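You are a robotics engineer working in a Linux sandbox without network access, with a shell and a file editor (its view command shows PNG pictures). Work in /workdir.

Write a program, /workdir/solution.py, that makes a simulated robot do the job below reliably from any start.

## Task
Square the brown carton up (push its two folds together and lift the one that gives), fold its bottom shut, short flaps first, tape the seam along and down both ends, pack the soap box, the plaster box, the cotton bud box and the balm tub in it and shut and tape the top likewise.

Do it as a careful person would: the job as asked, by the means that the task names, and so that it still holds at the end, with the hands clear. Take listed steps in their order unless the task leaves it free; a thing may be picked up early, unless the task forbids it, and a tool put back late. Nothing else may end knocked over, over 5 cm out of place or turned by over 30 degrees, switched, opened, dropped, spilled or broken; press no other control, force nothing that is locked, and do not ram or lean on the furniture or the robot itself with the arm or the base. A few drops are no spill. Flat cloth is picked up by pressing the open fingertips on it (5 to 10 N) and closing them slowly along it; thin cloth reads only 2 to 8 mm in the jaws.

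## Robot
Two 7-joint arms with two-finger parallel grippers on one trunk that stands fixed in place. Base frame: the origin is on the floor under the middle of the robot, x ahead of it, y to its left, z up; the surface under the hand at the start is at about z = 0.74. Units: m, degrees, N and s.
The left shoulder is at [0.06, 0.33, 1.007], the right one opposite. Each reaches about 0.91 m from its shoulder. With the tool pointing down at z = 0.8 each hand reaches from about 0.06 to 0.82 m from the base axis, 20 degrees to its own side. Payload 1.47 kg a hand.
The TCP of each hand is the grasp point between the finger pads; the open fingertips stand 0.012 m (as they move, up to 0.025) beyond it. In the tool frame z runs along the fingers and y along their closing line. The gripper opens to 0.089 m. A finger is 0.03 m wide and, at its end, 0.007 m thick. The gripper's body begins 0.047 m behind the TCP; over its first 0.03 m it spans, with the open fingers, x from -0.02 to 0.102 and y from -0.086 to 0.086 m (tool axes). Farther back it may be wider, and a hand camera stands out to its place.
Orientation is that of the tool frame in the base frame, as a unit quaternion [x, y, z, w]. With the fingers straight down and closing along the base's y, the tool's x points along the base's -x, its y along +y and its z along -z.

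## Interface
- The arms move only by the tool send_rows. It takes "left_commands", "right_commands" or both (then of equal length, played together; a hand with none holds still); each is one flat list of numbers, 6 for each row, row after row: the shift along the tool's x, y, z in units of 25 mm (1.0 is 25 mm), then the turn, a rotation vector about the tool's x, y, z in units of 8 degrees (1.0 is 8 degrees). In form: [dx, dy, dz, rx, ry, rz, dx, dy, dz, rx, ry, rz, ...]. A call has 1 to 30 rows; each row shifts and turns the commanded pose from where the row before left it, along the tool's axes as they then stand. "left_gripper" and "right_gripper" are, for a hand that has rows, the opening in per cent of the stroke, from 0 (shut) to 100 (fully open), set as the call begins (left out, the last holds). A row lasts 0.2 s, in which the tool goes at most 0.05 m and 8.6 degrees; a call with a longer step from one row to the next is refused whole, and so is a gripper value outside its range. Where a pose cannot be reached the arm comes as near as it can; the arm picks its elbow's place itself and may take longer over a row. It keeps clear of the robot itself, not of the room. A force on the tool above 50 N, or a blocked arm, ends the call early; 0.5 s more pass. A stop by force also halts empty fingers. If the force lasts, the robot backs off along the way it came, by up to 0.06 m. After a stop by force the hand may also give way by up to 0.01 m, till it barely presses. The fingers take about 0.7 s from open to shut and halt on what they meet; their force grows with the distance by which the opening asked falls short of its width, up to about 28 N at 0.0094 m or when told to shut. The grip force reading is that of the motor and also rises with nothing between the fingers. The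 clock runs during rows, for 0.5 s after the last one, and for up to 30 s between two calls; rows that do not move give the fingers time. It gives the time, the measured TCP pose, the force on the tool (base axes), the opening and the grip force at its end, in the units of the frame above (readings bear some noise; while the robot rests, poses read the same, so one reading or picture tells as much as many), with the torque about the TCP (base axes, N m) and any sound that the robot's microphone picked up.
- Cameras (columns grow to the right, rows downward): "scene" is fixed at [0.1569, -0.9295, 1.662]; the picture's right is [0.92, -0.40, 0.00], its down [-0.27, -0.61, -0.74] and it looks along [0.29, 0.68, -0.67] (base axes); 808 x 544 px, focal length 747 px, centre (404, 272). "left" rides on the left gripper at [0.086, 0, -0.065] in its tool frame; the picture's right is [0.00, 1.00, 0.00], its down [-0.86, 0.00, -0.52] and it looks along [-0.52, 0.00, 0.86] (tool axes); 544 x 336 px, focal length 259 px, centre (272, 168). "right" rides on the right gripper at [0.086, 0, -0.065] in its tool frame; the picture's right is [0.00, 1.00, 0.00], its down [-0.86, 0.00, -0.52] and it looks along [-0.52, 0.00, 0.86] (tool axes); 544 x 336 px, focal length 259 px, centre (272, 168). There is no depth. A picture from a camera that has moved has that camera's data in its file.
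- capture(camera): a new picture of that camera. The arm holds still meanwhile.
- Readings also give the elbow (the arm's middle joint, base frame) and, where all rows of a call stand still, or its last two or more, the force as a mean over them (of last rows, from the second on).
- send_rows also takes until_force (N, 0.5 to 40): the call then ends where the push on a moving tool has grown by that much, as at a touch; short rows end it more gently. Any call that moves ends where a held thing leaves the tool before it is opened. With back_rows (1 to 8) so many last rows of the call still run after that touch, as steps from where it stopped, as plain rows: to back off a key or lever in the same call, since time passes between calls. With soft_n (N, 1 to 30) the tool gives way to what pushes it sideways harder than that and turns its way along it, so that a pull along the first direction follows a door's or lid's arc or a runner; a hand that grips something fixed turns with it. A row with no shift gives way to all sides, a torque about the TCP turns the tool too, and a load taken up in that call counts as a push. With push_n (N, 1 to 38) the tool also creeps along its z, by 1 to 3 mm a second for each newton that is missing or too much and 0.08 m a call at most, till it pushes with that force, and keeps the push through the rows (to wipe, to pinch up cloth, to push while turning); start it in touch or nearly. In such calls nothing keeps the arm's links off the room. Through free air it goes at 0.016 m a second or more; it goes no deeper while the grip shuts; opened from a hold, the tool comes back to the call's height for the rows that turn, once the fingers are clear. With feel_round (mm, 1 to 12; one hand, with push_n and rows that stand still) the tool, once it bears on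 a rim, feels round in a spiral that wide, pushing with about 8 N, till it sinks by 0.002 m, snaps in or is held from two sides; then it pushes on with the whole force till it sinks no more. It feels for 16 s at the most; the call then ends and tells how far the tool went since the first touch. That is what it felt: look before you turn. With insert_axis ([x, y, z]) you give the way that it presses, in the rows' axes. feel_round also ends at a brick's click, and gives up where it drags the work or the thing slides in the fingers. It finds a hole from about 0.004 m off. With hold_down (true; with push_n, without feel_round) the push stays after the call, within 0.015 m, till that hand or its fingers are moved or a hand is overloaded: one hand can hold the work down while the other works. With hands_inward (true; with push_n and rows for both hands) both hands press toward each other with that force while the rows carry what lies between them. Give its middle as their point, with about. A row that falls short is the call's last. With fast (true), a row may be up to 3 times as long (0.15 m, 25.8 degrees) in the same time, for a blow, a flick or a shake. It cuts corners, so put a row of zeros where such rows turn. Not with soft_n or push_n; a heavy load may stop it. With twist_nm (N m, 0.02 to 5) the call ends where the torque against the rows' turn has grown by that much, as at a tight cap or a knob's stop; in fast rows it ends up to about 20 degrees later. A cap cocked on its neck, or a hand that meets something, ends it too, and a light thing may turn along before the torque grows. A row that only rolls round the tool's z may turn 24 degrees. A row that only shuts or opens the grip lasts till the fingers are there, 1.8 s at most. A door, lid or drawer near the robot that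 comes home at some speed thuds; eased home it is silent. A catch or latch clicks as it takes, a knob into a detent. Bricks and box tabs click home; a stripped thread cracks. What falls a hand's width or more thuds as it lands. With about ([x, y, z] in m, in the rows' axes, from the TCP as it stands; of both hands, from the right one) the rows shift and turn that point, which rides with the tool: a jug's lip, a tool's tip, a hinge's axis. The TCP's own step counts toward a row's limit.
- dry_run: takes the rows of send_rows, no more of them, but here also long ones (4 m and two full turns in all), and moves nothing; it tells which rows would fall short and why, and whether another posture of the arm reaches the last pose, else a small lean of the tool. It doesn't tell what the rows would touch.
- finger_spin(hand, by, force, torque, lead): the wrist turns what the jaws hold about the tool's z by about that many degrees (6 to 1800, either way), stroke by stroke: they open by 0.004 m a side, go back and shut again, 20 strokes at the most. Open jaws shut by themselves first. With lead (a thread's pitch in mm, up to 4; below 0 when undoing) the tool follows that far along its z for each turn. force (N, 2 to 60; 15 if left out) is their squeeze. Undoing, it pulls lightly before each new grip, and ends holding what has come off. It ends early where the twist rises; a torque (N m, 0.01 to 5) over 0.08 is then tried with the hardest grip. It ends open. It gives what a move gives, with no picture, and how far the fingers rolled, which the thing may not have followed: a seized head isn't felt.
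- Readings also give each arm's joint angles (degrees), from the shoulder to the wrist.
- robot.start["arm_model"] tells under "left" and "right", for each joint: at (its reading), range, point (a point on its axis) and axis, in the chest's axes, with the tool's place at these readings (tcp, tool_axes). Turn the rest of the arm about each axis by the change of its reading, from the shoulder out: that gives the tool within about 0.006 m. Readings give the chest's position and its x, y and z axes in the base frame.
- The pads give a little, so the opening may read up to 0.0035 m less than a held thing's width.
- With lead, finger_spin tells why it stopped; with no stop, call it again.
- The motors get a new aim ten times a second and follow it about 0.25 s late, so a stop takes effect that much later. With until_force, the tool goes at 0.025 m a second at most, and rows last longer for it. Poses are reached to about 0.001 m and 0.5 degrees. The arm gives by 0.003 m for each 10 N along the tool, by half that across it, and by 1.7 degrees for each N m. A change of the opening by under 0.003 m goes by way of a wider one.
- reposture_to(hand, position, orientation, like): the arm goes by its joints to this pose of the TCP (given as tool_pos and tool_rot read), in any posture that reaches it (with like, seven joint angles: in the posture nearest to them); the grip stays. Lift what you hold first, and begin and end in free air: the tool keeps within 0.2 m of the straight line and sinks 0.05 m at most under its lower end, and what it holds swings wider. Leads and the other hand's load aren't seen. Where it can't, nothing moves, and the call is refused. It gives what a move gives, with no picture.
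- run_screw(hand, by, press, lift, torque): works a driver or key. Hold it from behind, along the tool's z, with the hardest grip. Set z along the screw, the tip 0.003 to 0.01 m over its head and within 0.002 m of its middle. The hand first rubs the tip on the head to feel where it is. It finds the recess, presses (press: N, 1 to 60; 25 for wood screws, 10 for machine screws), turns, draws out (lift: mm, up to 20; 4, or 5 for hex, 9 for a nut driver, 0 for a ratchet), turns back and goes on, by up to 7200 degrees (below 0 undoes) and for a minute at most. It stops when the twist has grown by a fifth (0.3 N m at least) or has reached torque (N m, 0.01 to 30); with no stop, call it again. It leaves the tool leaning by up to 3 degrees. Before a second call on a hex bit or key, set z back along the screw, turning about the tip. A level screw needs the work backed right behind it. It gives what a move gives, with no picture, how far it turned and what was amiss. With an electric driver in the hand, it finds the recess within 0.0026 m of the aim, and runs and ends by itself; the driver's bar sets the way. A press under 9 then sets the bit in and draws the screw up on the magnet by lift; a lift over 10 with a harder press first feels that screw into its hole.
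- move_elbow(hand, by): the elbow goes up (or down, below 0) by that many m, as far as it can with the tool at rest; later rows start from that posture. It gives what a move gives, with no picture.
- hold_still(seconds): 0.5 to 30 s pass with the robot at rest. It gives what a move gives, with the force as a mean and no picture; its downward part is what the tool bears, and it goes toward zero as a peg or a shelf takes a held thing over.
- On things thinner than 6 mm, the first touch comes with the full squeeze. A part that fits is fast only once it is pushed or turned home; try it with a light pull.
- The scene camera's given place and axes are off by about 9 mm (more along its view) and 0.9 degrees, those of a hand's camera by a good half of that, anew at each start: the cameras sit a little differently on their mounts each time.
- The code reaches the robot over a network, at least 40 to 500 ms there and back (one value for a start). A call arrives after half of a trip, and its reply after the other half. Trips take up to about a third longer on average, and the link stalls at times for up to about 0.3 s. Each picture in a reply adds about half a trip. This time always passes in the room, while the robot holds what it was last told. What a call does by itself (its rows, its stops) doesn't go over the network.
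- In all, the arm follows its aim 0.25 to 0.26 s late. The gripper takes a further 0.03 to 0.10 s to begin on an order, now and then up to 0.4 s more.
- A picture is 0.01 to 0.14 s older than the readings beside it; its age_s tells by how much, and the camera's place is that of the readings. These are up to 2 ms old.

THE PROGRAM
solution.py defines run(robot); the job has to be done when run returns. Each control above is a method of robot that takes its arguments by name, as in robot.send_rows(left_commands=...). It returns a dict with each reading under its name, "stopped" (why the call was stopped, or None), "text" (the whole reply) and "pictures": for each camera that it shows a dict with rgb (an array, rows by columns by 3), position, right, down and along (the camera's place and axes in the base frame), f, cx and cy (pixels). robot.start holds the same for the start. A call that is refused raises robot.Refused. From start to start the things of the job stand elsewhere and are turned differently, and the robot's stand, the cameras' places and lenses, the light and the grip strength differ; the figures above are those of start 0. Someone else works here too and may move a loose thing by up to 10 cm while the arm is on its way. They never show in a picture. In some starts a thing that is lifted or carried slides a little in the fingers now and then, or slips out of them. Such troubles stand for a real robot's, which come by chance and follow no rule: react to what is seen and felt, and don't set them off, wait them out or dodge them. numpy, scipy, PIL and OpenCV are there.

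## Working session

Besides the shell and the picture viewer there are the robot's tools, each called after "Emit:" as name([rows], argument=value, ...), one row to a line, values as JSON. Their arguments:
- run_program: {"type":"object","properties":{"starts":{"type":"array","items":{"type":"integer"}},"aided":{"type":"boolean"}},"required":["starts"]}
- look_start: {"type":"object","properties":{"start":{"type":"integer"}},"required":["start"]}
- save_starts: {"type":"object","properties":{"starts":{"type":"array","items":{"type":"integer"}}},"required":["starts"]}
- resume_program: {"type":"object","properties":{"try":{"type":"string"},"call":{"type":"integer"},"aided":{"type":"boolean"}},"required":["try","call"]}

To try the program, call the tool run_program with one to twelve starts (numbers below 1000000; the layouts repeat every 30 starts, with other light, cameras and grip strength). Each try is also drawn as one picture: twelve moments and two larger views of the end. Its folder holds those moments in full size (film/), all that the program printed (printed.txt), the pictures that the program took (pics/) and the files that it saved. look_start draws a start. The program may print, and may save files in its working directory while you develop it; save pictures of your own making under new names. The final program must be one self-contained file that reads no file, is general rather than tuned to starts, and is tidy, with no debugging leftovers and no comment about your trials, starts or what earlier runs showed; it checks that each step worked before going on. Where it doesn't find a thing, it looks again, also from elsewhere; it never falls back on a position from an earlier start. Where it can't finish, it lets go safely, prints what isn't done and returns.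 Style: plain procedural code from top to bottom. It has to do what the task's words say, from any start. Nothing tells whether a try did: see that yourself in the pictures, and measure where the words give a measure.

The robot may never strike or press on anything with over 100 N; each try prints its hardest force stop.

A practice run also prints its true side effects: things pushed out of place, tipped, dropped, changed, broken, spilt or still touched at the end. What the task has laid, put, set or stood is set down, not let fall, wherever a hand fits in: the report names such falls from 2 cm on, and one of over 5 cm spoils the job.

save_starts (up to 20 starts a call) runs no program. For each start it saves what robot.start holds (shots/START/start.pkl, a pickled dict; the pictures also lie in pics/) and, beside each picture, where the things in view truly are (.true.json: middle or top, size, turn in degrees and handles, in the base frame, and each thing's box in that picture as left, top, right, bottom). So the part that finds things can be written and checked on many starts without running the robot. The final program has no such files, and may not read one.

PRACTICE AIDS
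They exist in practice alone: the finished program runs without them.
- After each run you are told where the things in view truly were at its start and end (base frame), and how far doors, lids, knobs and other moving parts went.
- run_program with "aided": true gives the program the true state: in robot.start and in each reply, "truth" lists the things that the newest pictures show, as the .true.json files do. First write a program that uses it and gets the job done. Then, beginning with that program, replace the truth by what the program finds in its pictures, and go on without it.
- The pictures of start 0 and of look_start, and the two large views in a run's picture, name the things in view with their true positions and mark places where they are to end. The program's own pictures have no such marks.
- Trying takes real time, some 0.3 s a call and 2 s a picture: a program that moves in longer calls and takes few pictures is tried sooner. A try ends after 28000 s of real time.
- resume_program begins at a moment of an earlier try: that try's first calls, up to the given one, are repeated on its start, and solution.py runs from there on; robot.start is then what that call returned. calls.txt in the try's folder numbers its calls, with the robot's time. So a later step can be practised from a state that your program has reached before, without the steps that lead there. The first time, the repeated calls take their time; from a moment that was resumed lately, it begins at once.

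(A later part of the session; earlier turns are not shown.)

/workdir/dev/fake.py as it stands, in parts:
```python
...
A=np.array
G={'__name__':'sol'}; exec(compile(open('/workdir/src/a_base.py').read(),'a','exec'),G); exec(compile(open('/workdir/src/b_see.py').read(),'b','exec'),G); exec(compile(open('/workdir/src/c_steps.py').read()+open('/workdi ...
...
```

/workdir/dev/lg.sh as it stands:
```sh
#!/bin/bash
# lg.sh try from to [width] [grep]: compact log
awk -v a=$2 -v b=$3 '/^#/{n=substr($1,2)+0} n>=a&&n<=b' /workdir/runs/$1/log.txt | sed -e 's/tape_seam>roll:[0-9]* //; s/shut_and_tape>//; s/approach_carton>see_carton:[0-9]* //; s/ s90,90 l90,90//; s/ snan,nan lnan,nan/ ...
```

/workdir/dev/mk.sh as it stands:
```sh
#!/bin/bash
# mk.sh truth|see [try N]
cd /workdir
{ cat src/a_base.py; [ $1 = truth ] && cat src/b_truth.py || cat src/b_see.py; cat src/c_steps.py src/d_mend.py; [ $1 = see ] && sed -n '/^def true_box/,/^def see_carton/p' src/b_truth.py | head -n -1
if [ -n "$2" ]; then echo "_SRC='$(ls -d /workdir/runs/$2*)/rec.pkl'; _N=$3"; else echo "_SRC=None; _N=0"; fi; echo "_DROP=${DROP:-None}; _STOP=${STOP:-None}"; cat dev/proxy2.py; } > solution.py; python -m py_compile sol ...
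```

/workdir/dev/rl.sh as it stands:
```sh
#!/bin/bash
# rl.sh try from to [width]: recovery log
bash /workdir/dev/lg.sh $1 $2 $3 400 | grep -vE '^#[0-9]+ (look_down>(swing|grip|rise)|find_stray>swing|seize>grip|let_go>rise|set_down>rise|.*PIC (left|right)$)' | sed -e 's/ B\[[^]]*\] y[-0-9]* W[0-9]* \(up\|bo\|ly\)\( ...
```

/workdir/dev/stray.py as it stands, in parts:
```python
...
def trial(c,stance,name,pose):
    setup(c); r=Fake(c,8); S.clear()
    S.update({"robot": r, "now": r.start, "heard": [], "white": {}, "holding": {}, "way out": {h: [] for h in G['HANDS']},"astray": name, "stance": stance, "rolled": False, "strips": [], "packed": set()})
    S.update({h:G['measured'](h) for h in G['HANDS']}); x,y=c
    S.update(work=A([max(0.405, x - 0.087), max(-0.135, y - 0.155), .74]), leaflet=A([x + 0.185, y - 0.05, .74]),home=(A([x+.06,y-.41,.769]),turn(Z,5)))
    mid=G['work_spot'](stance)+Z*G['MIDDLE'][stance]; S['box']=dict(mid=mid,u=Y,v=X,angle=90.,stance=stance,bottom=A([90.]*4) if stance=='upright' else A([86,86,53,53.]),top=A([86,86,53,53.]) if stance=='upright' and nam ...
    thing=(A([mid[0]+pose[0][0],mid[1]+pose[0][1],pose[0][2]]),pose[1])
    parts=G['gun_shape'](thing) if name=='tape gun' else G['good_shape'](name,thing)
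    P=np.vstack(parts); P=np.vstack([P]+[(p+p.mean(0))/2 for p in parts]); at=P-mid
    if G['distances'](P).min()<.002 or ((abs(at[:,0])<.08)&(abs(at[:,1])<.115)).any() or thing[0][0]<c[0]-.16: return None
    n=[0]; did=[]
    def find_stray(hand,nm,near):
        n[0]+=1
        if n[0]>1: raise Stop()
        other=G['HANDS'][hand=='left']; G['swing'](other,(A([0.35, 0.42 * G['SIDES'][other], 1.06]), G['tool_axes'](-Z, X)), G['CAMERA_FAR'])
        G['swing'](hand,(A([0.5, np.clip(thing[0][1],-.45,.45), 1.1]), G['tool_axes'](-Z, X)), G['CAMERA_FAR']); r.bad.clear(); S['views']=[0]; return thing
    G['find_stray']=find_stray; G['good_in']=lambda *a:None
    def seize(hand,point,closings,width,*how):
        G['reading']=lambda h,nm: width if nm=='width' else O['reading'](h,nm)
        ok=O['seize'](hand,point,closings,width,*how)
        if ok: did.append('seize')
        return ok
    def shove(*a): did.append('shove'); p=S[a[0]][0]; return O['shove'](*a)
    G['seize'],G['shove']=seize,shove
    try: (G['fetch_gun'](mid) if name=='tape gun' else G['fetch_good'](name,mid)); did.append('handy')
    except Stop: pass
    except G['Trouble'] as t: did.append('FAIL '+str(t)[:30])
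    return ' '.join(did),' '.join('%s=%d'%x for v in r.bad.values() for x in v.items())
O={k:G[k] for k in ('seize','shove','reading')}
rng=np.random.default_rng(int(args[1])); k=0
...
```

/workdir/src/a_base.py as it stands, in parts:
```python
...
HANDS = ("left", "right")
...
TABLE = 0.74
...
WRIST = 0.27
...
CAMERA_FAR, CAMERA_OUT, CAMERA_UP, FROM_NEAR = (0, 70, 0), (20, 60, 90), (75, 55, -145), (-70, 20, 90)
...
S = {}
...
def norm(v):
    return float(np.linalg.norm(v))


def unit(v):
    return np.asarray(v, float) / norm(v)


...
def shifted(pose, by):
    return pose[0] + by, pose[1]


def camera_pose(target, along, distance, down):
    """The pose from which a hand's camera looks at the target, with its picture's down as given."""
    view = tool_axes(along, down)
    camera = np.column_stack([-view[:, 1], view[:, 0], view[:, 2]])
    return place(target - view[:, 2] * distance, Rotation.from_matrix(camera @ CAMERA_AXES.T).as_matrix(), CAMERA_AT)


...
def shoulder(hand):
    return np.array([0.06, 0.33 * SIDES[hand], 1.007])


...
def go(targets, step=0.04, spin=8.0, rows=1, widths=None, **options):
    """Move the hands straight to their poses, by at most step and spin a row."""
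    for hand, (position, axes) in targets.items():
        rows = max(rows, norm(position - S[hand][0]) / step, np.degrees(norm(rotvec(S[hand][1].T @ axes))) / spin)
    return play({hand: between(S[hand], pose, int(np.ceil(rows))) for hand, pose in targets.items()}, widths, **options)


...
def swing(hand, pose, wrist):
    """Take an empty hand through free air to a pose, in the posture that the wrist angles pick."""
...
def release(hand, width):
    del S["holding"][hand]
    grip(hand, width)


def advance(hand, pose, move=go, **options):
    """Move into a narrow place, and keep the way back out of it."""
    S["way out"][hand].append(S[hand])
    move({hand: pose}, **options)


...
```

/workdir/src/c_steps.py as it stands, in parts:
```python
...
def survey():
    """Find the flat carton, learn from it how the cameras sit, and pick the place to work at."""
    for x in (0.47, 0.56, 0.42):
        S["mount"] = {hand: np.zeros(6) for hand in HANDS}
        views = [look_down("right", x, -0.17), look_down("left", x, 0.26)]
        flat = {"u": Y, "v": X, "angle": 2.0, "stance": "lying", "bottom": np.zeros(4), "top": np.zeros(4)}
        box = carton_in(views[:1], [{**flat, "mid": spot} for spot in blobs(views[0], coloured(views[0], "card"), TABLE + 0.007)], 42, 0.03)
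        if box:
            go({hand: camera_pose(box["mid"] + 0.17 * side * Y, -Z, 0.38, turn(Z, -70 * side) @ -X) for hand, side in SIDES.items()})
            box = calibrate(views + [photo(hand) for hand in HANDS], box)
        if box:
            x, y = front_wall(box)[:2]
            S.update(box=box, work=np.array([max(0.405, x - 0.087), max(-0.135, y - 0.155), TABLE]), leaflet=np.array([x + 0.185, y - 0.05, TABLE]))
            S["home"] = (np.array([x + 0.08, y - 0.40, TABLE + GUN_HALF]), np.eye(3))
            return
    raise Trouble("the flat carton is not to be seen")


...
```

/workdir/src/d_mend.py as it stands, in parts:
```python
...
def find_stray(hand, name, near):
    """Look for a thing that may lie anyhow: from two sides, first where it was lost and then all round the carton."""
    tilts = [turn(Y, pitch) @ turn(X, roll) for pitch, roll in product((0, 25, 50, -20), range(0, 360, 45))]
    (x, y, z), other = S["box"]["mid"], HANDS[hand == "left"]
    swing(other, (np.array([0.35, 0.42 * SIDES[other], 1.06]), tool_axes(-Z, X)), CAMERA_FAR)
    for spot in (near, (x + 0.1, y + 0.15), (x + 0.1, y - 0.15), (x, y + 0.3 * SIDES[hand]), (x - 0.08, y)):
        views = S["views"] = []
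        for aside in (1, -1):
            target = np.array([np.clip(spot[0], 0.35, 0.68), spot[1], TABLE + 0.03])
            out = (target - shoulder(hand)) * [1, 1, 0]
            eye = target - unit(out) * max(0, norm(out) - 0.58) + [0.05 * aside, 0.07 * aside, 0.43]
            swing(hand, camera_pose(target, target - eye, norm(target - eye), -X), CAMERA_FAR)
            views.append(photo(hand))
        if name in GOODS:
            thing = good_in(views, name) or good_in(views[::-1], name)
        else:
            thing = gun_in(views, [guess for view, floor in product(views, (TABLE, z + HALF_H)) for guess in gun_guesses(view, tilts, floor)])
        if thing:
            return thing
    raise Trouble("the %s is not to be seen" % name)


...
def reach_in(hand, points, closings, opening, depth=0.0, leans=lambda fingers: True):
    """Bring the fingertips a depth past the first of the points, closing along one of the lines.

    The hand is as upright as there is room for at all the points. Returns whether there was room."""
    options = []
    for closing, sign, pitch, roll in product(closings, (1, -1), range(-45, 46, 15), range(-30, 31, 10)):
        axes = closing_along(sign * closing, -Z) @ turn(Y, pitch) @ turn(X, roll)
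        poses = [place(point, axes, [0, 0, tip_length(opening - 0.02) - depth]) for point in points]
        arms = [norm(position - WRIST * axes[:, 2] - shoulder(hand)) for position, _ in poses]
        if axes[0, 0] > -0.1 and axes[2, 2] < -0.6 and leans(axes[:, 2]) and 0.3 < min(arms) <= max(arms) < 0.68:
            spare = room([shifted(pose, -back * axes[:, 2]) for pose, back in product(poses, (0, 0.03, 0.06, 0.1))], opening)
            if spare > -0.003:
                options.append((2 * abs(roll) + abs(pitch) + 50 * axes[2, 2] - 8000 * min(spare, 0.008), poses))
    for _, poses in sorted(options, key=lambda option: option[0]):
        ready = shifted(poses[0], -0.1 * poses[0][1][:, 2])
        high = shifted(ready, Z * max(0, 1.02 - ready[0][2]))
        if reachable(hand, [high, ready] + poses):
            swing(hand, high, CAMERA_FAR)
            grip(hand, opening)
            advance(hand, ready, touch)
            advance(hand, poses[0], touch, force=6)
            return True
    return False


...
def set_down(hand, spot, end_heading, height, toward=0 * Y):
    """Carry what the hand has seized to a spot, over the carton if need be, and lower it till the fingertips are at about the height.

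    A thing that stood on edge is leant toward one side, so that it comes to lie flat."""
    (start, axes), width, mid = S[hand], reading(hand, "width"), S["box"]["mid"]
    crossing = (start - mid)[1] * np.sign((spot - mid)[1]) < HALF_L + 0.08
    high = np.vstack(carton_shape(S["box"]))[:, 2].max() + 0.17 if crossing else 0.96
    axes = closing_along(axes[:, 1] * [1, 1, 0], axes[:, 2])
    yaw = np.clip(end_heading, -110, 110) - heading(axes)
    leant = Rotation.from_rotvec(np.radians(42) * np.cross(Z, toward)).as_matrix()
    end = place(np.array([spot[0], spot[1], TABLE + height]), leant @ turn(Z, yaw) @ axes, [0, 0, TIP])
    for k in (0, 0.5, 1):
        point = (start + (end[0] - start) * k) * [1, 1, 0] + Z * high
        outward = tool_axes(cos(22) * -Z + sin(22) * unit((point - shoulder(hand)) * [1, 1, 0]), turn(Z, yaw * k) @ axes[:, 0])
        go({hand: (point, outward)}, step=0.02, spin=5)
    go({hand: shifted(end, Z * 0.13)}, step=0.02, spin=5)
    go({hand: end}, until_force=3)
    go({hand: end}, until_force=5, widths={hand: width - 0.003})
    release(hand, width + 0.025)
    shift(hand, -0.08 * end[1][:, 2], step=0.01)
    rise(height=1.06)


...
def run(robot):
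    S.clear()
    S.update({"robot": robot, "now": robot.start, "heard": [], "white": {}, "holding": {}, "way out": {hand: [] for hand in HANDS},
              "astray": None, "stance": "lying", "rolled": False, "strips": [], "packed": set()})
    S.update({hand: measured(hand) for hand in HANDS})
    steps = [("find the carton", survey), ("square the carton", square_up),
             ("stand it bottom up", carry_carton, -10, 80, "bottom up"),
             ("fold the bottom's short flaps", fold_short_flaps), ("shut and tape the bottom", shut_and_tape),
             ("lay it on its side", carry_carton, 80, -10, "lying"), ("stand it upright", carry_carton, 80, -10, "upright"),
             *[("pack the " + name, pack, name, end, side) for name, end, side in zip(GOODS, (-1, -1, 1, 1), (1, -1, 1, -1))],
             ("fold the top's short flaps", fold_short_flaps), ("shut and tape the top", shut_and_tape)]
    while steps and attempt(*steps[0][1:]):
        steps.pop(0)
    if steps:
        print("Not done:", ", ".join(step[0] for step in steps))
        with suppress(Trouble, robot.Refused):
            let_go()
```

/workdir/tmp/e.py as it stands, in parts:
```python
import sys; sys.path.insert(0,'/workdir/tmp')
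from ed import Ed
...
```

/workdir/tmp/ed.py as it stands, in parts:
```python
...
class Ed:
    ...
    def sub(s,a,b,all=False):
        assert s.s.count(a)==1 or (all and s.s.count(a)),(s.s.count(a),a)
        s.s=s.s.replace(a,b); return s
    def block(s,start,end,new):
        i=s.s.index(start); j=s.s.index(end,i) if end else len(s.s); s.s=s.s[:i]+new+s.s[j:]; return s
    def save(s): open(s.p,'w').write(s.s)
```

```bash
cd /workdir; cp -r src old/src_063; python - <<'E'
import sys; sys.path.insert(0,'/workdir/tmp')
from ed import Ed
Ed('dev/stray.py').block("        other=G['HANDS'][hand=='left']","    G['find_stray']=find_stray","""        G['photo']=lambda h:0; G['gun_guesses']=lambda *a:[]; G['gun_in']=lambda *a:thing; G['good_in']=lambda *a:thing
        t=O['find_stray'](hand,nm,thing[0]); G['good_in']=lambda *a:None; return t
""").sub("O={k:G[k] for k in ('seize','shove','reading')}","O={k:G[k] for k in ('seize','shove','reading','find_stray')}").save()
E
cat tmp/ed.py; sed -n 14,24p dev/stray.py; (python dev/stray.py gun 1 24 > tmp/sg.txt & python dev/stray.py good 1 24 > tmp/so.txt; wait); cat tmp/sg.txt tmp/so.txt
```

```text
"""tiny edit helpers"""
class Ed:
    def __init__(s,p): s.p='/workdir/'+p; s.s=open(s.p).read()
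    def sub(s,a,b,all=False):
        assert s.s.count(a)==1 or (all and s.s.count(a)),(s.s.count(a),a)
        s.s=s.s.replace(a,b); return s
    def block(s,start,end,new):
        i=s.s.index(start); j=s.s.index(end,i) if end else len(s.s); s.s=s.s[:i]+new+s.s[j:]; return s
    def save(s): open(s.p,'w').write(s.s)
    P=np.vstack(parts); P=np.vstack([P]+[(p+p.mean(0))/2 for p in parts]); at=P-mid
    if G['distances'](P).min()<.002 or ((abs(at[:,0])<.08)&(abs(at[:,1])<.115)).any() or thing[0][0]<c[0]-.16: return None
    n=[0]; did=[]
    def find_stray(hand,nm,near):
        n[0]+=1
        if n[0]>1: raise Stop()
        G['photo']=lambda h:0; G['gun_guesses']=lambda *a:[]; G['gun_in']=lambda *a:thing; G['good_in']=lambda *a:thing
        t=O['find_stray'](hand,nm,thing[0]); G['good_in']=lambda *a:None; return t
    G['find_stray']=find_stray; G['good_in']=lambda *a:None
    def seize(hand,point,closings,width,*how):
        G['reading']=lambda h,nm: width if nm=='width' else O['reading'](h,nm)
c0.52,-0.06 bo tape down at 0.01,-0.24 y-132: seize |  (1s)
c0.37,0.04 up tape rollup at 0.01,-0.37 y103: seize |  (1s)
c0.37,0.04 up tape down at 0.03,-0.42 y-118: seize |  (1s)
c0.52,0.04 bo tape down at 0.19,0.23 y-97: shove |  (1s)
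c0.47,-0.01 bo tape up at 0.17,0.02 y112: seize |  (1s)
c0.42,-0.06 up tape down at -0.01,-0.17 y12: seize |  (1s)
c0.52,-0.06 up tape rollup at 0.07,0.23 y-68: seize |  (1s)
c0.42,-0.06 bo tape down at -0.01,-0.27 y94: seize |  (1s)
c0.52,0.04 bo tape rollup at 0.13,-0.23 y38: seize |  (1s)
c0.52,0.04 bo tape down at -0.00,0.22 y-7: seize |  (1s)
c0.47,0.04 up tape up at -0.04,-0.30 y61: seize |  (1s)
c0.57,-0.06 up tape up at 0.13,-0.25 y95: seize |  (1s)
c0.37,-0.06 bo tape rollup at -0.03,-0.36 y-172: seize | rREACH=5 rsing=27 (1s)
c0.57,0.04 up tape up at 0.09,-0.36 y-134: seize |  (1s)
c0.42,0.04 up tape down at -0.03,-0.39 y-35: seize |  (1s)
c0.37,-0.06 bo tape up at 0.14,-0.39 y-96: seize | rshelf=-18 (1s)
c0.57,-0.06 bo tape up at 0.14,-0.29 y-57: seize |  (1s)
c0.47,0.04 bo tape down at 0.20,-0.18 y168: seize | rshelf=-45 (1s)
c0.57,-0.06 bo tape up at 0.01,0.24 y41: seize |  (1s)
c0.42,-0.06 bo tape up at 0.11,-0.31 y-99: seize |  (1s)
c0.42,-0.06 up tape rollup at 0.16,0.06 y77: seize |  (1s)
c0.52,0.04 up tape up at 0.11,-0.18 y-173: seize |  (1s)
c0.52,0.04 bo tape up at 0.17,-0.36 y-34: seize |  (1s)
c0.42,0.04 up tape rollup at 0.10,-0.27 y109: seize |  (1s)
c0.37,-0.06 up balm edge at -0.09,0.16 y-33: seize |  (1s)
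c0.52,-0.01 up plas flat at 0.13,-0.00 y-107: shove |  (1s)
c0.42,0.04 up cott edge at -0.06,0.19 y3: seize |  (1s)
c0.47,-0.06 up cott flat at 0.14,-0.03 y103: seize | lsing=43 (1s)
c0.57,0.04 up soap edge at 0.15,-0.00 y52: seize | lsing=39 lREACH=10 (1s)
c0.47,0.04 up plas edge at -0.03,0.17 y118: seize | lsing=39 (1s)
c0.57,0.04 up soap flat at 0.15,-0.04 y119: shove |  (1s)
c0.37,0.04 up soap end at 0.09,0.18 y55: seize |  (1s)
c0.47,-0.06 up plas flat at 0.20,-0.01 y16: seize | lsing=39 (1s)
c0.37,-0.06 up balm edge at 0.11,-0.05 y-154: seize | lleaflet=3 lJ4=5 (1s)
c0.37,0.04 up soap edge at 0.08,0.22 y99: seize | lsing=23 lREACH=25 (1s)
c0.42,-0.06 up plas flat at 0.13,0.08 y2: shove |  (1s)
c0.52,0.04 up soap flat at -0.01,0.20 y167: seize |  (1s)
c0.57,-0.06 up cott flat at -0.03,0.19 y84: seize |  (1s)
c0.37,-0.01 up plas edge at 0.11,0.08 y171: seize |  (1s)
c0.47,-0.06 up cott flat at 0.20,0.17 y-38: handy |  (0s)
c0.57,0.04 up soap flat at -0.01,0.25 y146: handy |  (0s)
c0.52,-0.06 up soap flat at 0.14,0.11 y-100: seize |  (1s)
c0.47,-0.06 up balm edge at -0.01,0.17 y84: seize | lsing=29 (1s)
c0.52,-0.06 up balm edge at 0.13,0.09 y-153: seize |  (1s)
c0.57,0.04 up cott flat at 0.10,0.10 y-168: shove |  (1s)
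c0.47,-0.06 up balm edge at -0.06,0.15 y163: seize |  (1s)
c0.52,-0.01 up balm end at 0.14,0.14 y-18: seize |  (1s)
c0.47,0.04 up plas end at 0.13,0.02 y-158: seize | lsing=6 (1s)
```

```bash
cd /workdir; sed -i "s/' '.join('%s=%d'%x for v in r.bad.values() for x in v.items())/' '.join(str(k)[-24:]+':'+','.join('%s=%d'%x for x in v.items()) for k,v in r.bad.items())/" dev/stray.py; (python dev/stray.py gun 2 70 > tmp/sg.txt & python dev/stray.py good 2 70 > tmp/so.txt; wait); grep -v '|  (' tmp/sg.txt tmp/so.txt | cut -c12-; grep -c FAIL tmp/sg.txt tmp/so.txt; sed -n 1,60p dev/fake.py | cut -c1-220
```

```text
c0.47,-0.06 bo tape up at 0.20,-0.35 y-151: seize | fetch_gun:790 bo:rshelf=-48 (1s)
c0.47,-0.01 bo tape down at 0.24,-0.39 y171: seize | fetch_gun:790 bo:rshelf=-64,rsing=34 (1s)
c0.57,0.04 bo tape down at 0.20,-0.34 y-106: seize | fetch_gun:790 bo:rshelf=2 (1s)
c0.37,-0.01 bo tape rollup at 0.25,-0.40 y-138: seize | fetch_gun:779 bo:rshelf=-16 fetch_gun:795 bo:rshelf=-65 fetch_gun:796 bo:rsing=28 (1s)
c0.42,-0.01 bo tape up at 0.16,-0.39 y77: seize | fetch_gun:790 bo:rshelf=-5 (1s)
c0.57,-0.06 up tape rollup at 0.10,0.15 y-59: seize | fetch_gun:796 up:rsing=3,rREACH=11,rJ4=-6,rstand=-104,rJ7=-990 (2s)
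c0.37,-0.06 up tape down at 0.21,-0.36 y-46: shove | fetch_gun:779 up:rshelf=-20 fetch_gun:798 up:rshelf=-102,rsing=23 (1s)
c0.37,0.04 up tape rollup at 0.12,-0.36 y-105: seize | fetch_gun:795 up:rshelf=0 (1s)
c0.57,0.04 bo tape rolldown at 0.21,-0.15 y-54: seize | fetch_gun:795 bo:rshelf=-3,rsing=43 (1s)
c0.47,-0.01 bo tape rollup at 0.23,-0.42 y1: seize | fetch_gun:795 bo:rshelf=-51 (1s)
c0.42,0.04 bo tape down at 0.20,-0.23 y-20: seize | fetch_gun:793 bo:rshelf=-4 (1s)
c0.52,0.04 bo tape rollup at 0.25,-0.41 y49: seize | fetch_gun:795 bo:rshelf=-42,rsing=17 (1s)
c0.57,0.04 bo tape down at 0.23,-0.30 y105: seize | fetch_gun:790 bo:rsing=21,rshelf=2 (1s)
c0.47,-0.06 bo tape rolldown at 0.02,0.18 y-15: seize | fetch_gun:795 bo:rsing=14 (1s)
c0.42,-0.01 bo tape rolldown at 0.18,-0.31 y-18: seize | fetch_gun:795 bo:rshelf=-50 (1s)
c0.52,0.04 bo tape down at -0.05,-0.33 y-13: seize | fetch_gun:793 bo:rsing=43 (1s)
c0.52,0.04 up tape rolldown at 0.22,-0.34 y33: seize | fetch_gun:795 up:rshelf=-18 (1s)
c0.47,-0.06 up plas edge at 0.15,0.07 y141: seize | fetch_good:822 up:lsing=40 (1s)
c0.47,-0.01 up cott end at 0.15,0.03 y-16: seize | fetch_good:822 up:lsing=25,lREACH=9 (1s)
c0.42,0.04 up cott edge at 0.09,0.14 y-149: seize | fetch_good:822 up:lsing=38,lJ4=-5,lself=-22 (1s)
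c0.52,-0.01 up plas edge at 0.19,-0.05 y-74: seize | fetch_good:822 up:lREACH=4 (1s)
c0.47,-0.01 up balm end at 0.20,-0.01 y35: seize | fetch_good:821 up:lsing=34 (1s)
c0.42,0.04 up plas flat at -0.01,0.19 y-123: seize | fetch_good:821 up:lsing=35 fetch_good:822 up:lsing=36 (1s)
c0.42,-0.06 up plas edge at 0.10,0.20 y126: seize | fetch_good:822 up:lsing=27 (1s)
c0.57,-0.06 up soap flat at 0.16,0.04 y83: seize | fetch_good:821 up:lsing=33 (1s)
c0.57,-0.06 up balm edge at 0.15,-0.04 y-172: seize | fetch_good:822 up:lbasket=-32,lcab=-1 (1s)
c0.42,-0.01 up plas end at 0.11,-0.02 y102: seize | fetch_good:822 up:lJ4=-8,lself=-40,lsing=28,lREACH=5,lbasket=-67,lcab=-67 (2s)
c0.57,-0.01 up soap edge at 0.13,-0.00 y155: seize | fetch_good:821 up:lsing=31 (1s)
c0.47,-0.06 up balm flat at 0.14,-0.06 y-125: seize | fetch_good:821 up:lsing=29 (1s)
c0.52,-0.06 up balm end at 0.12,0.02 y86: seize | fetch_good:821 up:lsing=27 (1s)
c0.52,0.04 up cott flat at 0.18,0.05 y-72: seize | fetch_good:821 up:lsing=41 (1s)
tmp/sg.txt:0
tmp/so.txt:0
# fake.py cx cy [thr]: run the steps on a kinematic stand-in, print reach and clearance trouble
import sys,traceback; sys.path.insert(0,'/workdir/dev')
import kin as K, numpy as np
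from scipy.spatial.transform import Rotation as Rot
A=np.array
G={'__name__':'sol'}; exec(compile(open('/workdir/src/a_base.py').read(),'a','exec'),G); exec(compile(open('/workdir/src/b_see.py').read(),'b','exec'),G); exec(compile(open('/workdir/src/c_steps.py').read()+open('/workdi
class Fake:
    class Refused(Exception): pass
    def __init__(s,c,thr):
        s.start=dict(K._d); s.q={h:A(K._d[h+'_joint angles']) for h in ('left','right')}; s.w={h:.089 for h in s.q}
        s.cmd={h:(A(K._d[h+'_tool_pos']),Rot.from_quat(K._d[h+'_tool_rot']).as_matrix()) for h in s.q}
        s.obs={k:v for k,v in K.room(c).items() if k in('cab','basket','shelf','leaflet','stand')}; s.thr=thr; s.bad={}; s.t=0; s.calls=0
    def where(s):
        fr=[f for f in traceback.extract_stack() if f.filename=='c' and f.name not in('run','<lambda>','shut_and_tape','attempt')]
        return '>'.join('%s:%d'%(f.name,f.lineno) for f in fr[:1])+' '+G['S'].get('box',{}).get('stance','')[:2]
    def check(s,hands):
        m={}
        for h in hands:
            for n,d in K.clear(h,s.q[h],s.w[h],s.obs).items(): m[h[0]+n]=d*1000-s.thr
            mg=K.margin([s.q[h]]); m[h[0]+'J%d'%(mg.argmin()+1)]=mg.min()-6
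            m[h[0]+'sing']=K.smin(h,s.q[h])*1000-45
        m['arms']=K.between(s.q['left'],s.q['right'],s.w['left'],s.w['right'])*1000-s.thr
        for n,d in m.items():
            if d<0: b=s.bad.setdefault(s.where(),{}); b[n]=min(b.get(n,99),int(d+(6 if 'J' in n else 45 if 'sing' in n else s.thr)))
    def reply(s,text=''):
        r={'stopped':None,'text':text}; s.calls+=1
        for h,side in (('left',1),('right',-1)):
            r.update({h+'_tool_pos':s.cmd[h][0],h+'_tool_rot':Rot.from_matrix(s.cmd[h][1]).as_quat(),h+'_joint angles':s.q[h],h+'_moment':np.zeros(3),
                      h+'_width':max(s.w[h],.022) if h=='right' else s.w[h]+.006,h+'_contact_force':A([0,12*side,12.])})
        return r
    def send_rows(s,**kw):
        hands=[h for h in s.q if h+'_commands' in kw]; rows={h:np.reshape(kw[h+'_commands'],(-1,6)) for h in hands}
        for h in hands:
            if h+'_gripper' in kw: s.w[h]=kw[h+'_gripper']*.00089
            assert len(rows[h])<=30 and np.linalg.norm(rows[h][:,:3],axis=1).max()<=2 and np.linalg.norm(rows[h][:,3:],axis=1).max()<=1.07,s.where()
        n=len(rows[hands[0]]); s.t+=.2*n+.5
        for i in range(n):
            for h in hands:
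                p,R=s.cmd[h]; r=rows[h][i]; s.cmd[h]=(p+R@r[:3]*.025,R@Rot.from_rotvec(np.radians(r[3:]*8)).as_matrix())
                s.q[h]=K.track(h,s.q[h],[s.cmd[h]],1)[-1]
                e=np.linalg.norm(K.fk(h,s.q[h])[0]-s.cmd[h][0])
                if e>.004: s.bad.setdefault(s.where(),{})[h[0]+'REACH']=int(e*1000)
            if i%2 or i==n-1: s.check(hands)
        return s.reply()
    def reposture_to(s,hand,position,orientation,like):
        s.cmd[hand]=(A(position),Rot.from_quat(orientation).as_matrix()); q0=s.q[hand]; q1=K.ik(hand,s.cmd[hand],like)[0]; s.t+=3
        for k in np.linspace(0,1,7)[1:]:
            s.q[hand]=q0+(q1-q0)*k; s.check([hand])
            z=K.hand_sph(K.fk(hand,s.q[hand]),s.w[hand]); z=(z[:,2]-z[:,3]).min()
            if z<.9: b=s.bad.setdefault(s.where(),{}); b[hand[0]+'lowswing']=min(b.get(hand[0]+'lowswing',9999),int(z*1000))
        return s.reply()
    def hold_still(s,seconds): s.t+=seconds; return s.reply()
def setup(c,goods=None,gun=(.06,-.41,5)):
    S=G['S']; X,Y,Z=np.eye(3); turn=G['turn']
    def see_carton(hands=None,*a,**k): S['views']=[0]; return S['box']
    def flat(*a): return dict(mid=A([c[0],c[1]-.075,.745]),u=Y,v=X,angle=2.,stance='lying',bottom=np.zeros(4),top=np.zeros(4))
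    def see_held(*a,**k):
        tau=99; Gm=np.column_stack([[K.cd(tau),0,K.sd(tau)],[0,-1,0],[K.sd(tau),0,-K.cd(tau)]]); S['held']=(A([0,0,.0245])-Gm@G['GUN_GRIP'],Gm); return True
    def good_in(view,name,floor=.746,tilts=None):
        if tilts: return None
```

```bash
cd /workdir; python - <<'E'
import sys; sys.path.insert(0,'/workdir/tmp')
from ed import Ed
Ed('src/a_base.py').block('def rise(','def release(','''def aloft(hand, pose, height):
    """The way from a pose up to a height: first out from under the shelf, then up, drawing in a hand that would get out of reach."""
    (position, axes), way = pose, []
    wrist = position - WRIST * axes[:, 2]
    if "shelf" in S and wrist[0] > S["shelf"][0] - 0.07 and wrist[1] < S["shelf"][1] + 0.07:
        position = position + X * (S["shelf"][0] - 0.07 - wrist[0])
        way.append((position, axes))
    position = position + Z * max(0, height - position[2])
    arm = position - WRIST * axes[:, 2] - shoulder(hand)
    return way + [(position - unit(arm * [1, 1, 0]) * 1.2 * max(0, norm(arm) - 0.69), axes)]


def rise(hands=HANDS, height=1.0):
    """Lift the hands to a height where they clear all things on the table."""
    for hand in hands:
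        if S[hand][0][2] < height - 0.005:
            for pose in aloft(hand, S[hand], height):
                go({hand: pose}, step=0.03)


''').save()
E
grep -n "rise(" src/*.py; grep -n "shelf" dev/kin.py | cut -c1-400
```

```text
src/a_base.py:296:def rise(hands=HANDS, height=1.0):
src/c_steps.py:8:            rise()
src/c_steps.py:20:    rise([hand])
src/c_steps.py:236:    rise()
src/c_steps.py:346:    rise(["right"])
src/d_mend.py:11:    rise(["left"])
src/d_mend.py:20:    rise(height=1.06)
src/d_mend.py:144:                return rise(height=1.06)
src/d_mend.py:168:    rise(height=1.06)
138:      'shelf':(A([cx+.39,cy-.735,1.45]),I,A([.2,.5,.19])),'leaflet':(A([cx+.195+.0965,cy-.05,.8725]),lean,A([.003,.26,.164])),
```

```bash
cd /workdir; cp old/src_063/a_base.py src/a_base.py; python - <<'E'
import sys; sys.path.insert(0,'/workdir/tmp')
from ed import Ed
Ed('src/a_base.py').block('def rise(','def release(','''def off_shelf(pose):
    """A pose drawn back till the wrist can rise past the edge of the shelf."""
    ahead, aside, _ = pose[0] - WRIST * pose[1][:, 2] - S["shelf"]
    return shifted(pose, -X * (ahead + 0.07)) if ahead > -0.07 and aside < 0.07 else pose


def rise(hands=HANDS, height=1.0):
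    """Lift the hands to a height where they clear all things on the table, and draw in one that would get out of reach."""
    low = {}
    for hand in [hand for hand in hands if S[hand][0][2] < height - 0.005]:
        if off_shelf(S[hand]) is not S[hand]:
            go({hand: off_shelf(S[hand])}, step=0.02)
        position, axes = shifted(S[hand], Z * (height - S[hand][0][2]))
        arm = position - WRIST * axes[:, 2] - shoulder(hand)
        low[hand] = (position - unit(arm * [1, 1, 0]) * 1.2 * max(0, norm(arm) - 0.69), axes)
    if low:
        go(low, step=0.03)


''').save()
Ed('src/c_steps.py').sub('''            S.update(box=box, work=np.array([max(0.405, x - 0.087), max(-0.135, y - 0.155), TABLE]), leaflet=np.array([x + 0.185, y - 0.05, TABLE]))
''','''            S.update(box=box, work=np.array([max(0.405, x - 0.087), max(-0.135, y - 0.155), TABLE]))
            S.update(leaflet=np.array([x + 0.185, y - 0.05, TABLE]), shelf=np.array([x + 0.19, y - 0.235, 1.245]))
''').save()
Ed('src/d_mend.py').sub("swing(hand, camera_pose(target, target - eye, norm(target - eye), -X), CAMERA_FAR)","swing(hand, off_shelf(camera_pose(target, target - eye, norm(target - eye), -X)), CAMERA_FAR)"
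).sub("high = shifted(ready, Z * max(0, 1.02 - ready[0][2]))","high = shifted(off_shelf(ready), Z * max(0, 1.02 - ready[0][2]))"
).sub("""            advance(hand, ready, touch)
""","""            advance(hand, off_shelf(ready), touch)
            advance(hand, ready, touch)
""").sub("go({hand: (point, outward)}, step=0.02, spin=5)","go({hand: off_shelf((point, outward))}, step=0.02, spin=5)"
).sub("""    for k in (0, 0.5, 1):
""","""    go({hand: off_shelf(S[hand])}, step=0.02)
    for k in (0, 0.5, 1):
""").sub('''"astray": None, "stance": "lying",''','''"shelf": np.array([2.0, 0, 0]), "astray": None, "stance": "lying",''').save()
Ed('dev/stray.py').sub("leaflet=A([x + 0.185, y - 0.05, .74]),","leaflet=A([x + 0.185, y - 0.05, .74]),shelf=A([x+.19,y-.235,1.245]),").save()
E
python dev/stray.py gun 2 70 > tmp/sg.txt;  grep -v '|  (' tmp/sg.txt; STOP="'fetch_gun'" DROP="(113,6)" bash dev/mk.sh see 062_start127 133
```

```text
c0.37,-0.01 bo tape rollup at 0.25,-0.40 y-138: seize | fetch_gun:782 bo:rshelf=-16 (1s)
c0.57,-0.06 up tape rollup at 0.10,0.15 y-59: seize | fetch_gun:799 up:rsing=11,rREACH=5,rJ4=-36,rstand=-144,rself=-101,rJ3=-940 (1s)
c0.37,-0.06 up tape down at 0.21,-0.36 y-46: shove | fetch_gun:782 up:rshelf=-15 (1s)
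c0.42,0.04 bo tape down at 0.20,-0.23 y-20: seize | fetch_gun:796 bo:rshelf=-4 (1s)
c0.47,-0.06 bo tape rolldown at 0.02,0.18 y-15: seize | fetch_gun:798 bo:rsing=14 (1s)
c0.52,0.04 bo tape down at -0.05,-0.33 y-13: seize | fetch_gun:796 bo:rsing=43 (1s)
```

Emit:
resume_program(try="062_start127", call=133, aided=true)

```text
start 127: the program ran to its end; ended at 499 s after 62 calls; force stops 0; side effects: none; picture: runs/064_start127/film.png
truly, at the start (base frame, m): brown carton middle [0.521, -0.055, 0.742], turned -90.0 degrees; soap box middle [0.474, 0.255, 0.761], turned -90.0 degrees; brown carton inside top [0.476, -0.055, 0.818], turned -90.0 degrees; plaster box middle [0.474, 0.165, 0.759], turned -90.0 degrees; cotton bud box middle [0.596, 0.255, 0.763], turned -90.0 degrees; balm tub middle [0.596, 0.165, 0.762], turned -90.0 degrees; brown carton back bottom flap middle [0.432, -0.205, 0.751], turned to 0.0 degrees (shut 90.0, open 0.0); brown carton back wall middle [0.521, -0.205, 0.751], turned to 178.0 degrees (shut 90.0, open 0.0); brown carton front bottom flap middle [0.432, -0.055, 0.742], turned to 0.0 degrees (shut 90.0, open 0.0); brown carton left bottom flap middle [0.436, -0.02, 0.748], turned to 0.0 degrees (shut 90.0, open 0.0); goods board middle [0.536, 0.21, 0.744], turned -90.0 degrees; brown carton left wall middle [0.521, -0.02, 0.748], turned to 2.0 degrees (shut 90.0, open 0.0); brown carton back top flap middle [0.61, -0.205, 0.751], turned to 0.0 degrees (shut 90.0, open 0.0); brown carton front top flap middle [0.61, -0.055, 0.742], turned to 0.0 degrees (shut 90.0, open 0.0); brown carton left top flap middle [0.606, -0.02, 0.748], turned to 0.0 degrees (shut 90.0, open 0.0); red tape gun middle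 [0.657, -0.441, 0.769], turned -4.0 degrees
truly, at the end (base frame, m): brown carton middle [0.364, -0.197, 0.866], turned -133.0 degrees; soap box middle [0.474, 0.255, 0.761], turned -90.0 degrees; brown carton inside top [0.42, -0.25, 0.911], turned -133.0 degrees; plaster box middle [0.474, 0.165, 0.759], turned -90.0 degrees; brown carton back bottom flap middle [0.45, -0.286, 0.94], turned to 52.8 degrees (shut 90.0, open 0.0); brown carton right bottom flap middle [0.369, -0.306, 0.914], turned to 88.6 degrees (shut 90.0, open 0.0); brown carton back wall middle [0.472, -0.307, 0.866], turned to 92.0 degrees (shut 90.0, open 0.0); brown carton front bottom flap middle [0.386, -0.218, 0.94], turned to 52.9 degrees (shut 90.0, open 0.0); brown carton left bottom flap middle [0.468, -0.198, 0.914], turned to 88.6 degrees (shut 90.0, open 0.0); brown carton back top flap middle [0.472, -0.306, 0.778], turned to 1.1 degrees (shut 90.0, open 0.0); brown carton right top flap middle [0.341, -0.333, 0.782], turned to 0.0 degrees (shut 90.0, open 0.0); red tape gun middle [0.657, -0.44, 0.769], turned -5.0 degrees; goods board middle [0.536, 0.21, 0.744], turned -90.0 degrees; brown carton left wall middle [0.495, -0.171, 0.866], turned to 88.0 degrees (shut 90.0, open 0.0)
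truly, parts that move: brown carton back bottom flap turns from 90 (shut) to 0 (open) degrees: 0 at the start, 0 to 53.2 on the way, 52.8 at the end; brown carton back wall turns from 90 (shut) to 0 (open) degrees: 178 at the start, 92 to 178 on the way, 92 at the end; brown carton front bottom flap turns from 90 (shut) to 0 (open) degrees: 0 at the start, 0 to 53.2 on the way, 52.9 at the end; brown carton left bottom flap turns from 90 (shut) to 0 (open) degrees: 0 at the start, 0 to 88.6 on the way, 88.6 at the end; brown carton left wall turns from 90 (shut) to 0 (open) degrees: 2 at the start, 2 to 88 on the way, 88 at the end; brown carton back top flap turns from 90 (shut) to 0 (open) degrees: 0 at the start, 0 to 1.3 on the way, 1.1 at the end; brown carton front top flap turns from 90 (shut) to 0 (open) degrees: 0 at the start, 0 to 0.4 on the way, 0.4 at the end; brown carton left top flap turns from 90 (shut) to 0 (open) degrees: 0 at the start, 0 to 0 on the way, -0 at the end
#115 Trouble: a thing slipped out of the right hand
stopped early
calls 195
```

```bash
cd /workdir; bash dev/rl.sh 064 133 195
```

```text
awk: fatal: cannot open file `/workdir/runs/064/log.txt' for reading: No such file or directory
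```

```bash
cd /workdir; cat dev/rl.sh dev/lg.sh; bash dev/rl.sh 064_start127 133 195
```

```text
#!/bin/bash
# rl.sh try from to [width]: recovery log
bash /workdir/dev/lg.sh $1 $2 $3 400 | grep -vE '^#[0-9]+ (look_down>(swing|grip|rise)|find_stray>swing|seize>grip|let_go>rise|set_down>rise|.*PIC (left|right)$)' | sed -e 's/ B\[[^]]*\] y[-0-9]* W[0-9]* \(up\|bo\|ly\)\( s[^ ]* l[^ ]*\)\?//; s/STOP row \([0-9]*\) ([a-z]* hand): the force on the tool changed by.*as muc/STOP\1/; s/ t[0-9][0-9][0-9]* \([LR]\)/ \1/; s/fetch_g[a-z]*>//' | cut -c1-${4:-170}
#!/bin/bash
# lg.sh try from to [width] [grep]: compact log
awk -v a=$2 -v b=$3 '/^#/{n=substr($1,2)+0} n>=a&&n<=b' /workdir/runs/$1/log.txt | sed -e 's/tape_seam>roll:[0-9]* //; s/shut_and_tape>//; s/approach_carton>see_carton:[0-9]* //; s/ s90,90 l90,90//; s/ snan,nan lnan,nan//; s/-0,/0,/g; s/,-0\]/,0]/g' | awk '/^#/{printf "\n%s",$0;next}{gsub(/^ +/," ");printf "%s",$0}' | grep -E "${5:-.}" | cut -c1-${4:-200}; echo
#133 find_stray:1288 PIC right =gun_in [564,-127,773] y-87 up0,0,10 q181
#134 reach_in>swing:276 R[587,-112,1097] F[0,-1,0] w89 q17,6,3,93,6,67,57
#135 reach_in>swing:276 R[540,51,1019] F[0,0,0] w89 q38,43,-2,45,5,101,112
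#136 reach_in>grip:260 R[540,51,1020] F[-1,0,0] w0
#137 advance>touch:316 R[540,50,878] F[1,0,0] w0
#138 advance>touch:316 R[540,50,878] F[-1,0,0] w0
#139 advance>touch:316 R[522,46,781] F[1,0,1] w0
#140 shove:1379 R[591,-210,779] F[1,2,0] w0 tap[610,-380,769] y-95 t0
#141 shove:1381 R[588,-195,780] F[0,0,0] w0
#142 shove:1382 R[604,-192,878] F[0,0,0] w0
#143 shove>rise:300 R[605,-192,1060] F[0,0,0] w0
#148 find_stray:1288 PIC right =gun_in [611,-381,770] y-94 up0,0,10 q203
#149 reach_in>swing:276 R[559,-270,1068] F[0,0,1] w0 q10,-10,-3,118,-2,53,-33
#150 reach_in>swing:276 R[598,-330,1020] F[0,0,-1] w0 q6,11,-7,95,2,74,-87
#151 reach_in>grip:260 R[598,-330,1020] F[0,0,1] w41
#152 advance>touch:316 R[597,-329,885] F[0,0,1] w41
#153 advance>touch:316 R[597,-329,886] F[0,0,0] w41
#154 advance>touch:316 R[597,-331,786] F[0,0,0] w41
#156 seize:1364 R[597,-330,885] F[0,0,-4] w22 tap[611,-379,868] y-94 t0
#157 set_down:1398 R[597,-330,885] F[0,1,-4] w22
#158 set_down:1402 R[597,-329,960] F[0,0,-4] w22 tap[617,-378,950] y-94 t21
#159 set_down:1402 R[602,-392,960] F[0,0,-4] w22 tap[629,-438,954] y-84 t21
#160 set_down:1402 R[607,-454,960] F[-1,-1,-4] w22 tap[642,-495,959] y-74 t21
#161 set_down:1403 R[607,-454,913] F[-1,0,-3] w22 tap[639,-493,896] y-70 t1
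#162 set_down:1404 R[607,-452,786] F[0,0,-2] w22 tap[640,-491,769] y-70 t0 STOP4
#163 set_down:1405 R[607,-453,786] F[0,0,-2] w22 STOP1
#164 release>grip:260 R[607,-453,786] F[0,0,0] w47
#165 set_down:1407 R[608,-454,866] F[0,0,0] w47
#172 find_stray:1288 PIC right =gun_in [642,-492,769] y-70 up0,0,10 q245
#173 reach_in>swing:276 R[546,-488,1069] F[0,0,1] w47 q-23,-4,-2,110,19,62,3
#174 reach_in>swing:276 R[606,-452,1020] F[0,0,0] w47 q-7,16,-7,89,3,75,56
#175 reach_in>grip:260 R[606,-452,1020] F[1,1,0] w41
#176 advance>touch:316 R[606,-452,883] F[0,0,0] w41
#177 advance>touch:316 R[606,-452,883] F[0,0,-1] w41
#178 advance>touch:316 R[609,-452,785] F[0,-1,0] w41
#180 seize:1364 R[606,-451,883] F[0,0,-4] w22 tap[639,-490,867] y-70 t1
#181 set_down:1398 R[606,-451,883] F[-1,0,-5] w22
#182 set_down:1402 R[605,-452,960] F[1,1,-4] w22 tap[640,-493,959] y-74 t21
#183 set_down:1402 R[606,-453,960] F[-1,0,-5] w22 tap[657,-470,964] y-41 t22
#184 set_down:1402 R[607,-454,960] F[0,0,-5] w22 tap[659,-441,962] y-3 t22
#185 set_down:1403 R[607,-454,913] F[0,0,-4] w22 tap[657,-441,897] y-4 t1
#186 set_down:1404 R[607,-454,786] F[0,0,-3] w22 tap[656,-440,769] y-4 t0 STOP4
#187 set_down:1405 R[607,-454,786] F[0,0,-2] w22 STOP1
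#188 release>grip:260 R[607,-454,785] F[-1,1,1] w47
#189 set_down:1407 R[608,-454,866] F[0,-1,-1] w47
#195 find_stray:1288 PIC right =gun_in [659,-441,770] y-5 up0,0,10 q228
```

```bash
cd /workdir; bash dev/mk.sh see
```

```text
(no output)
```

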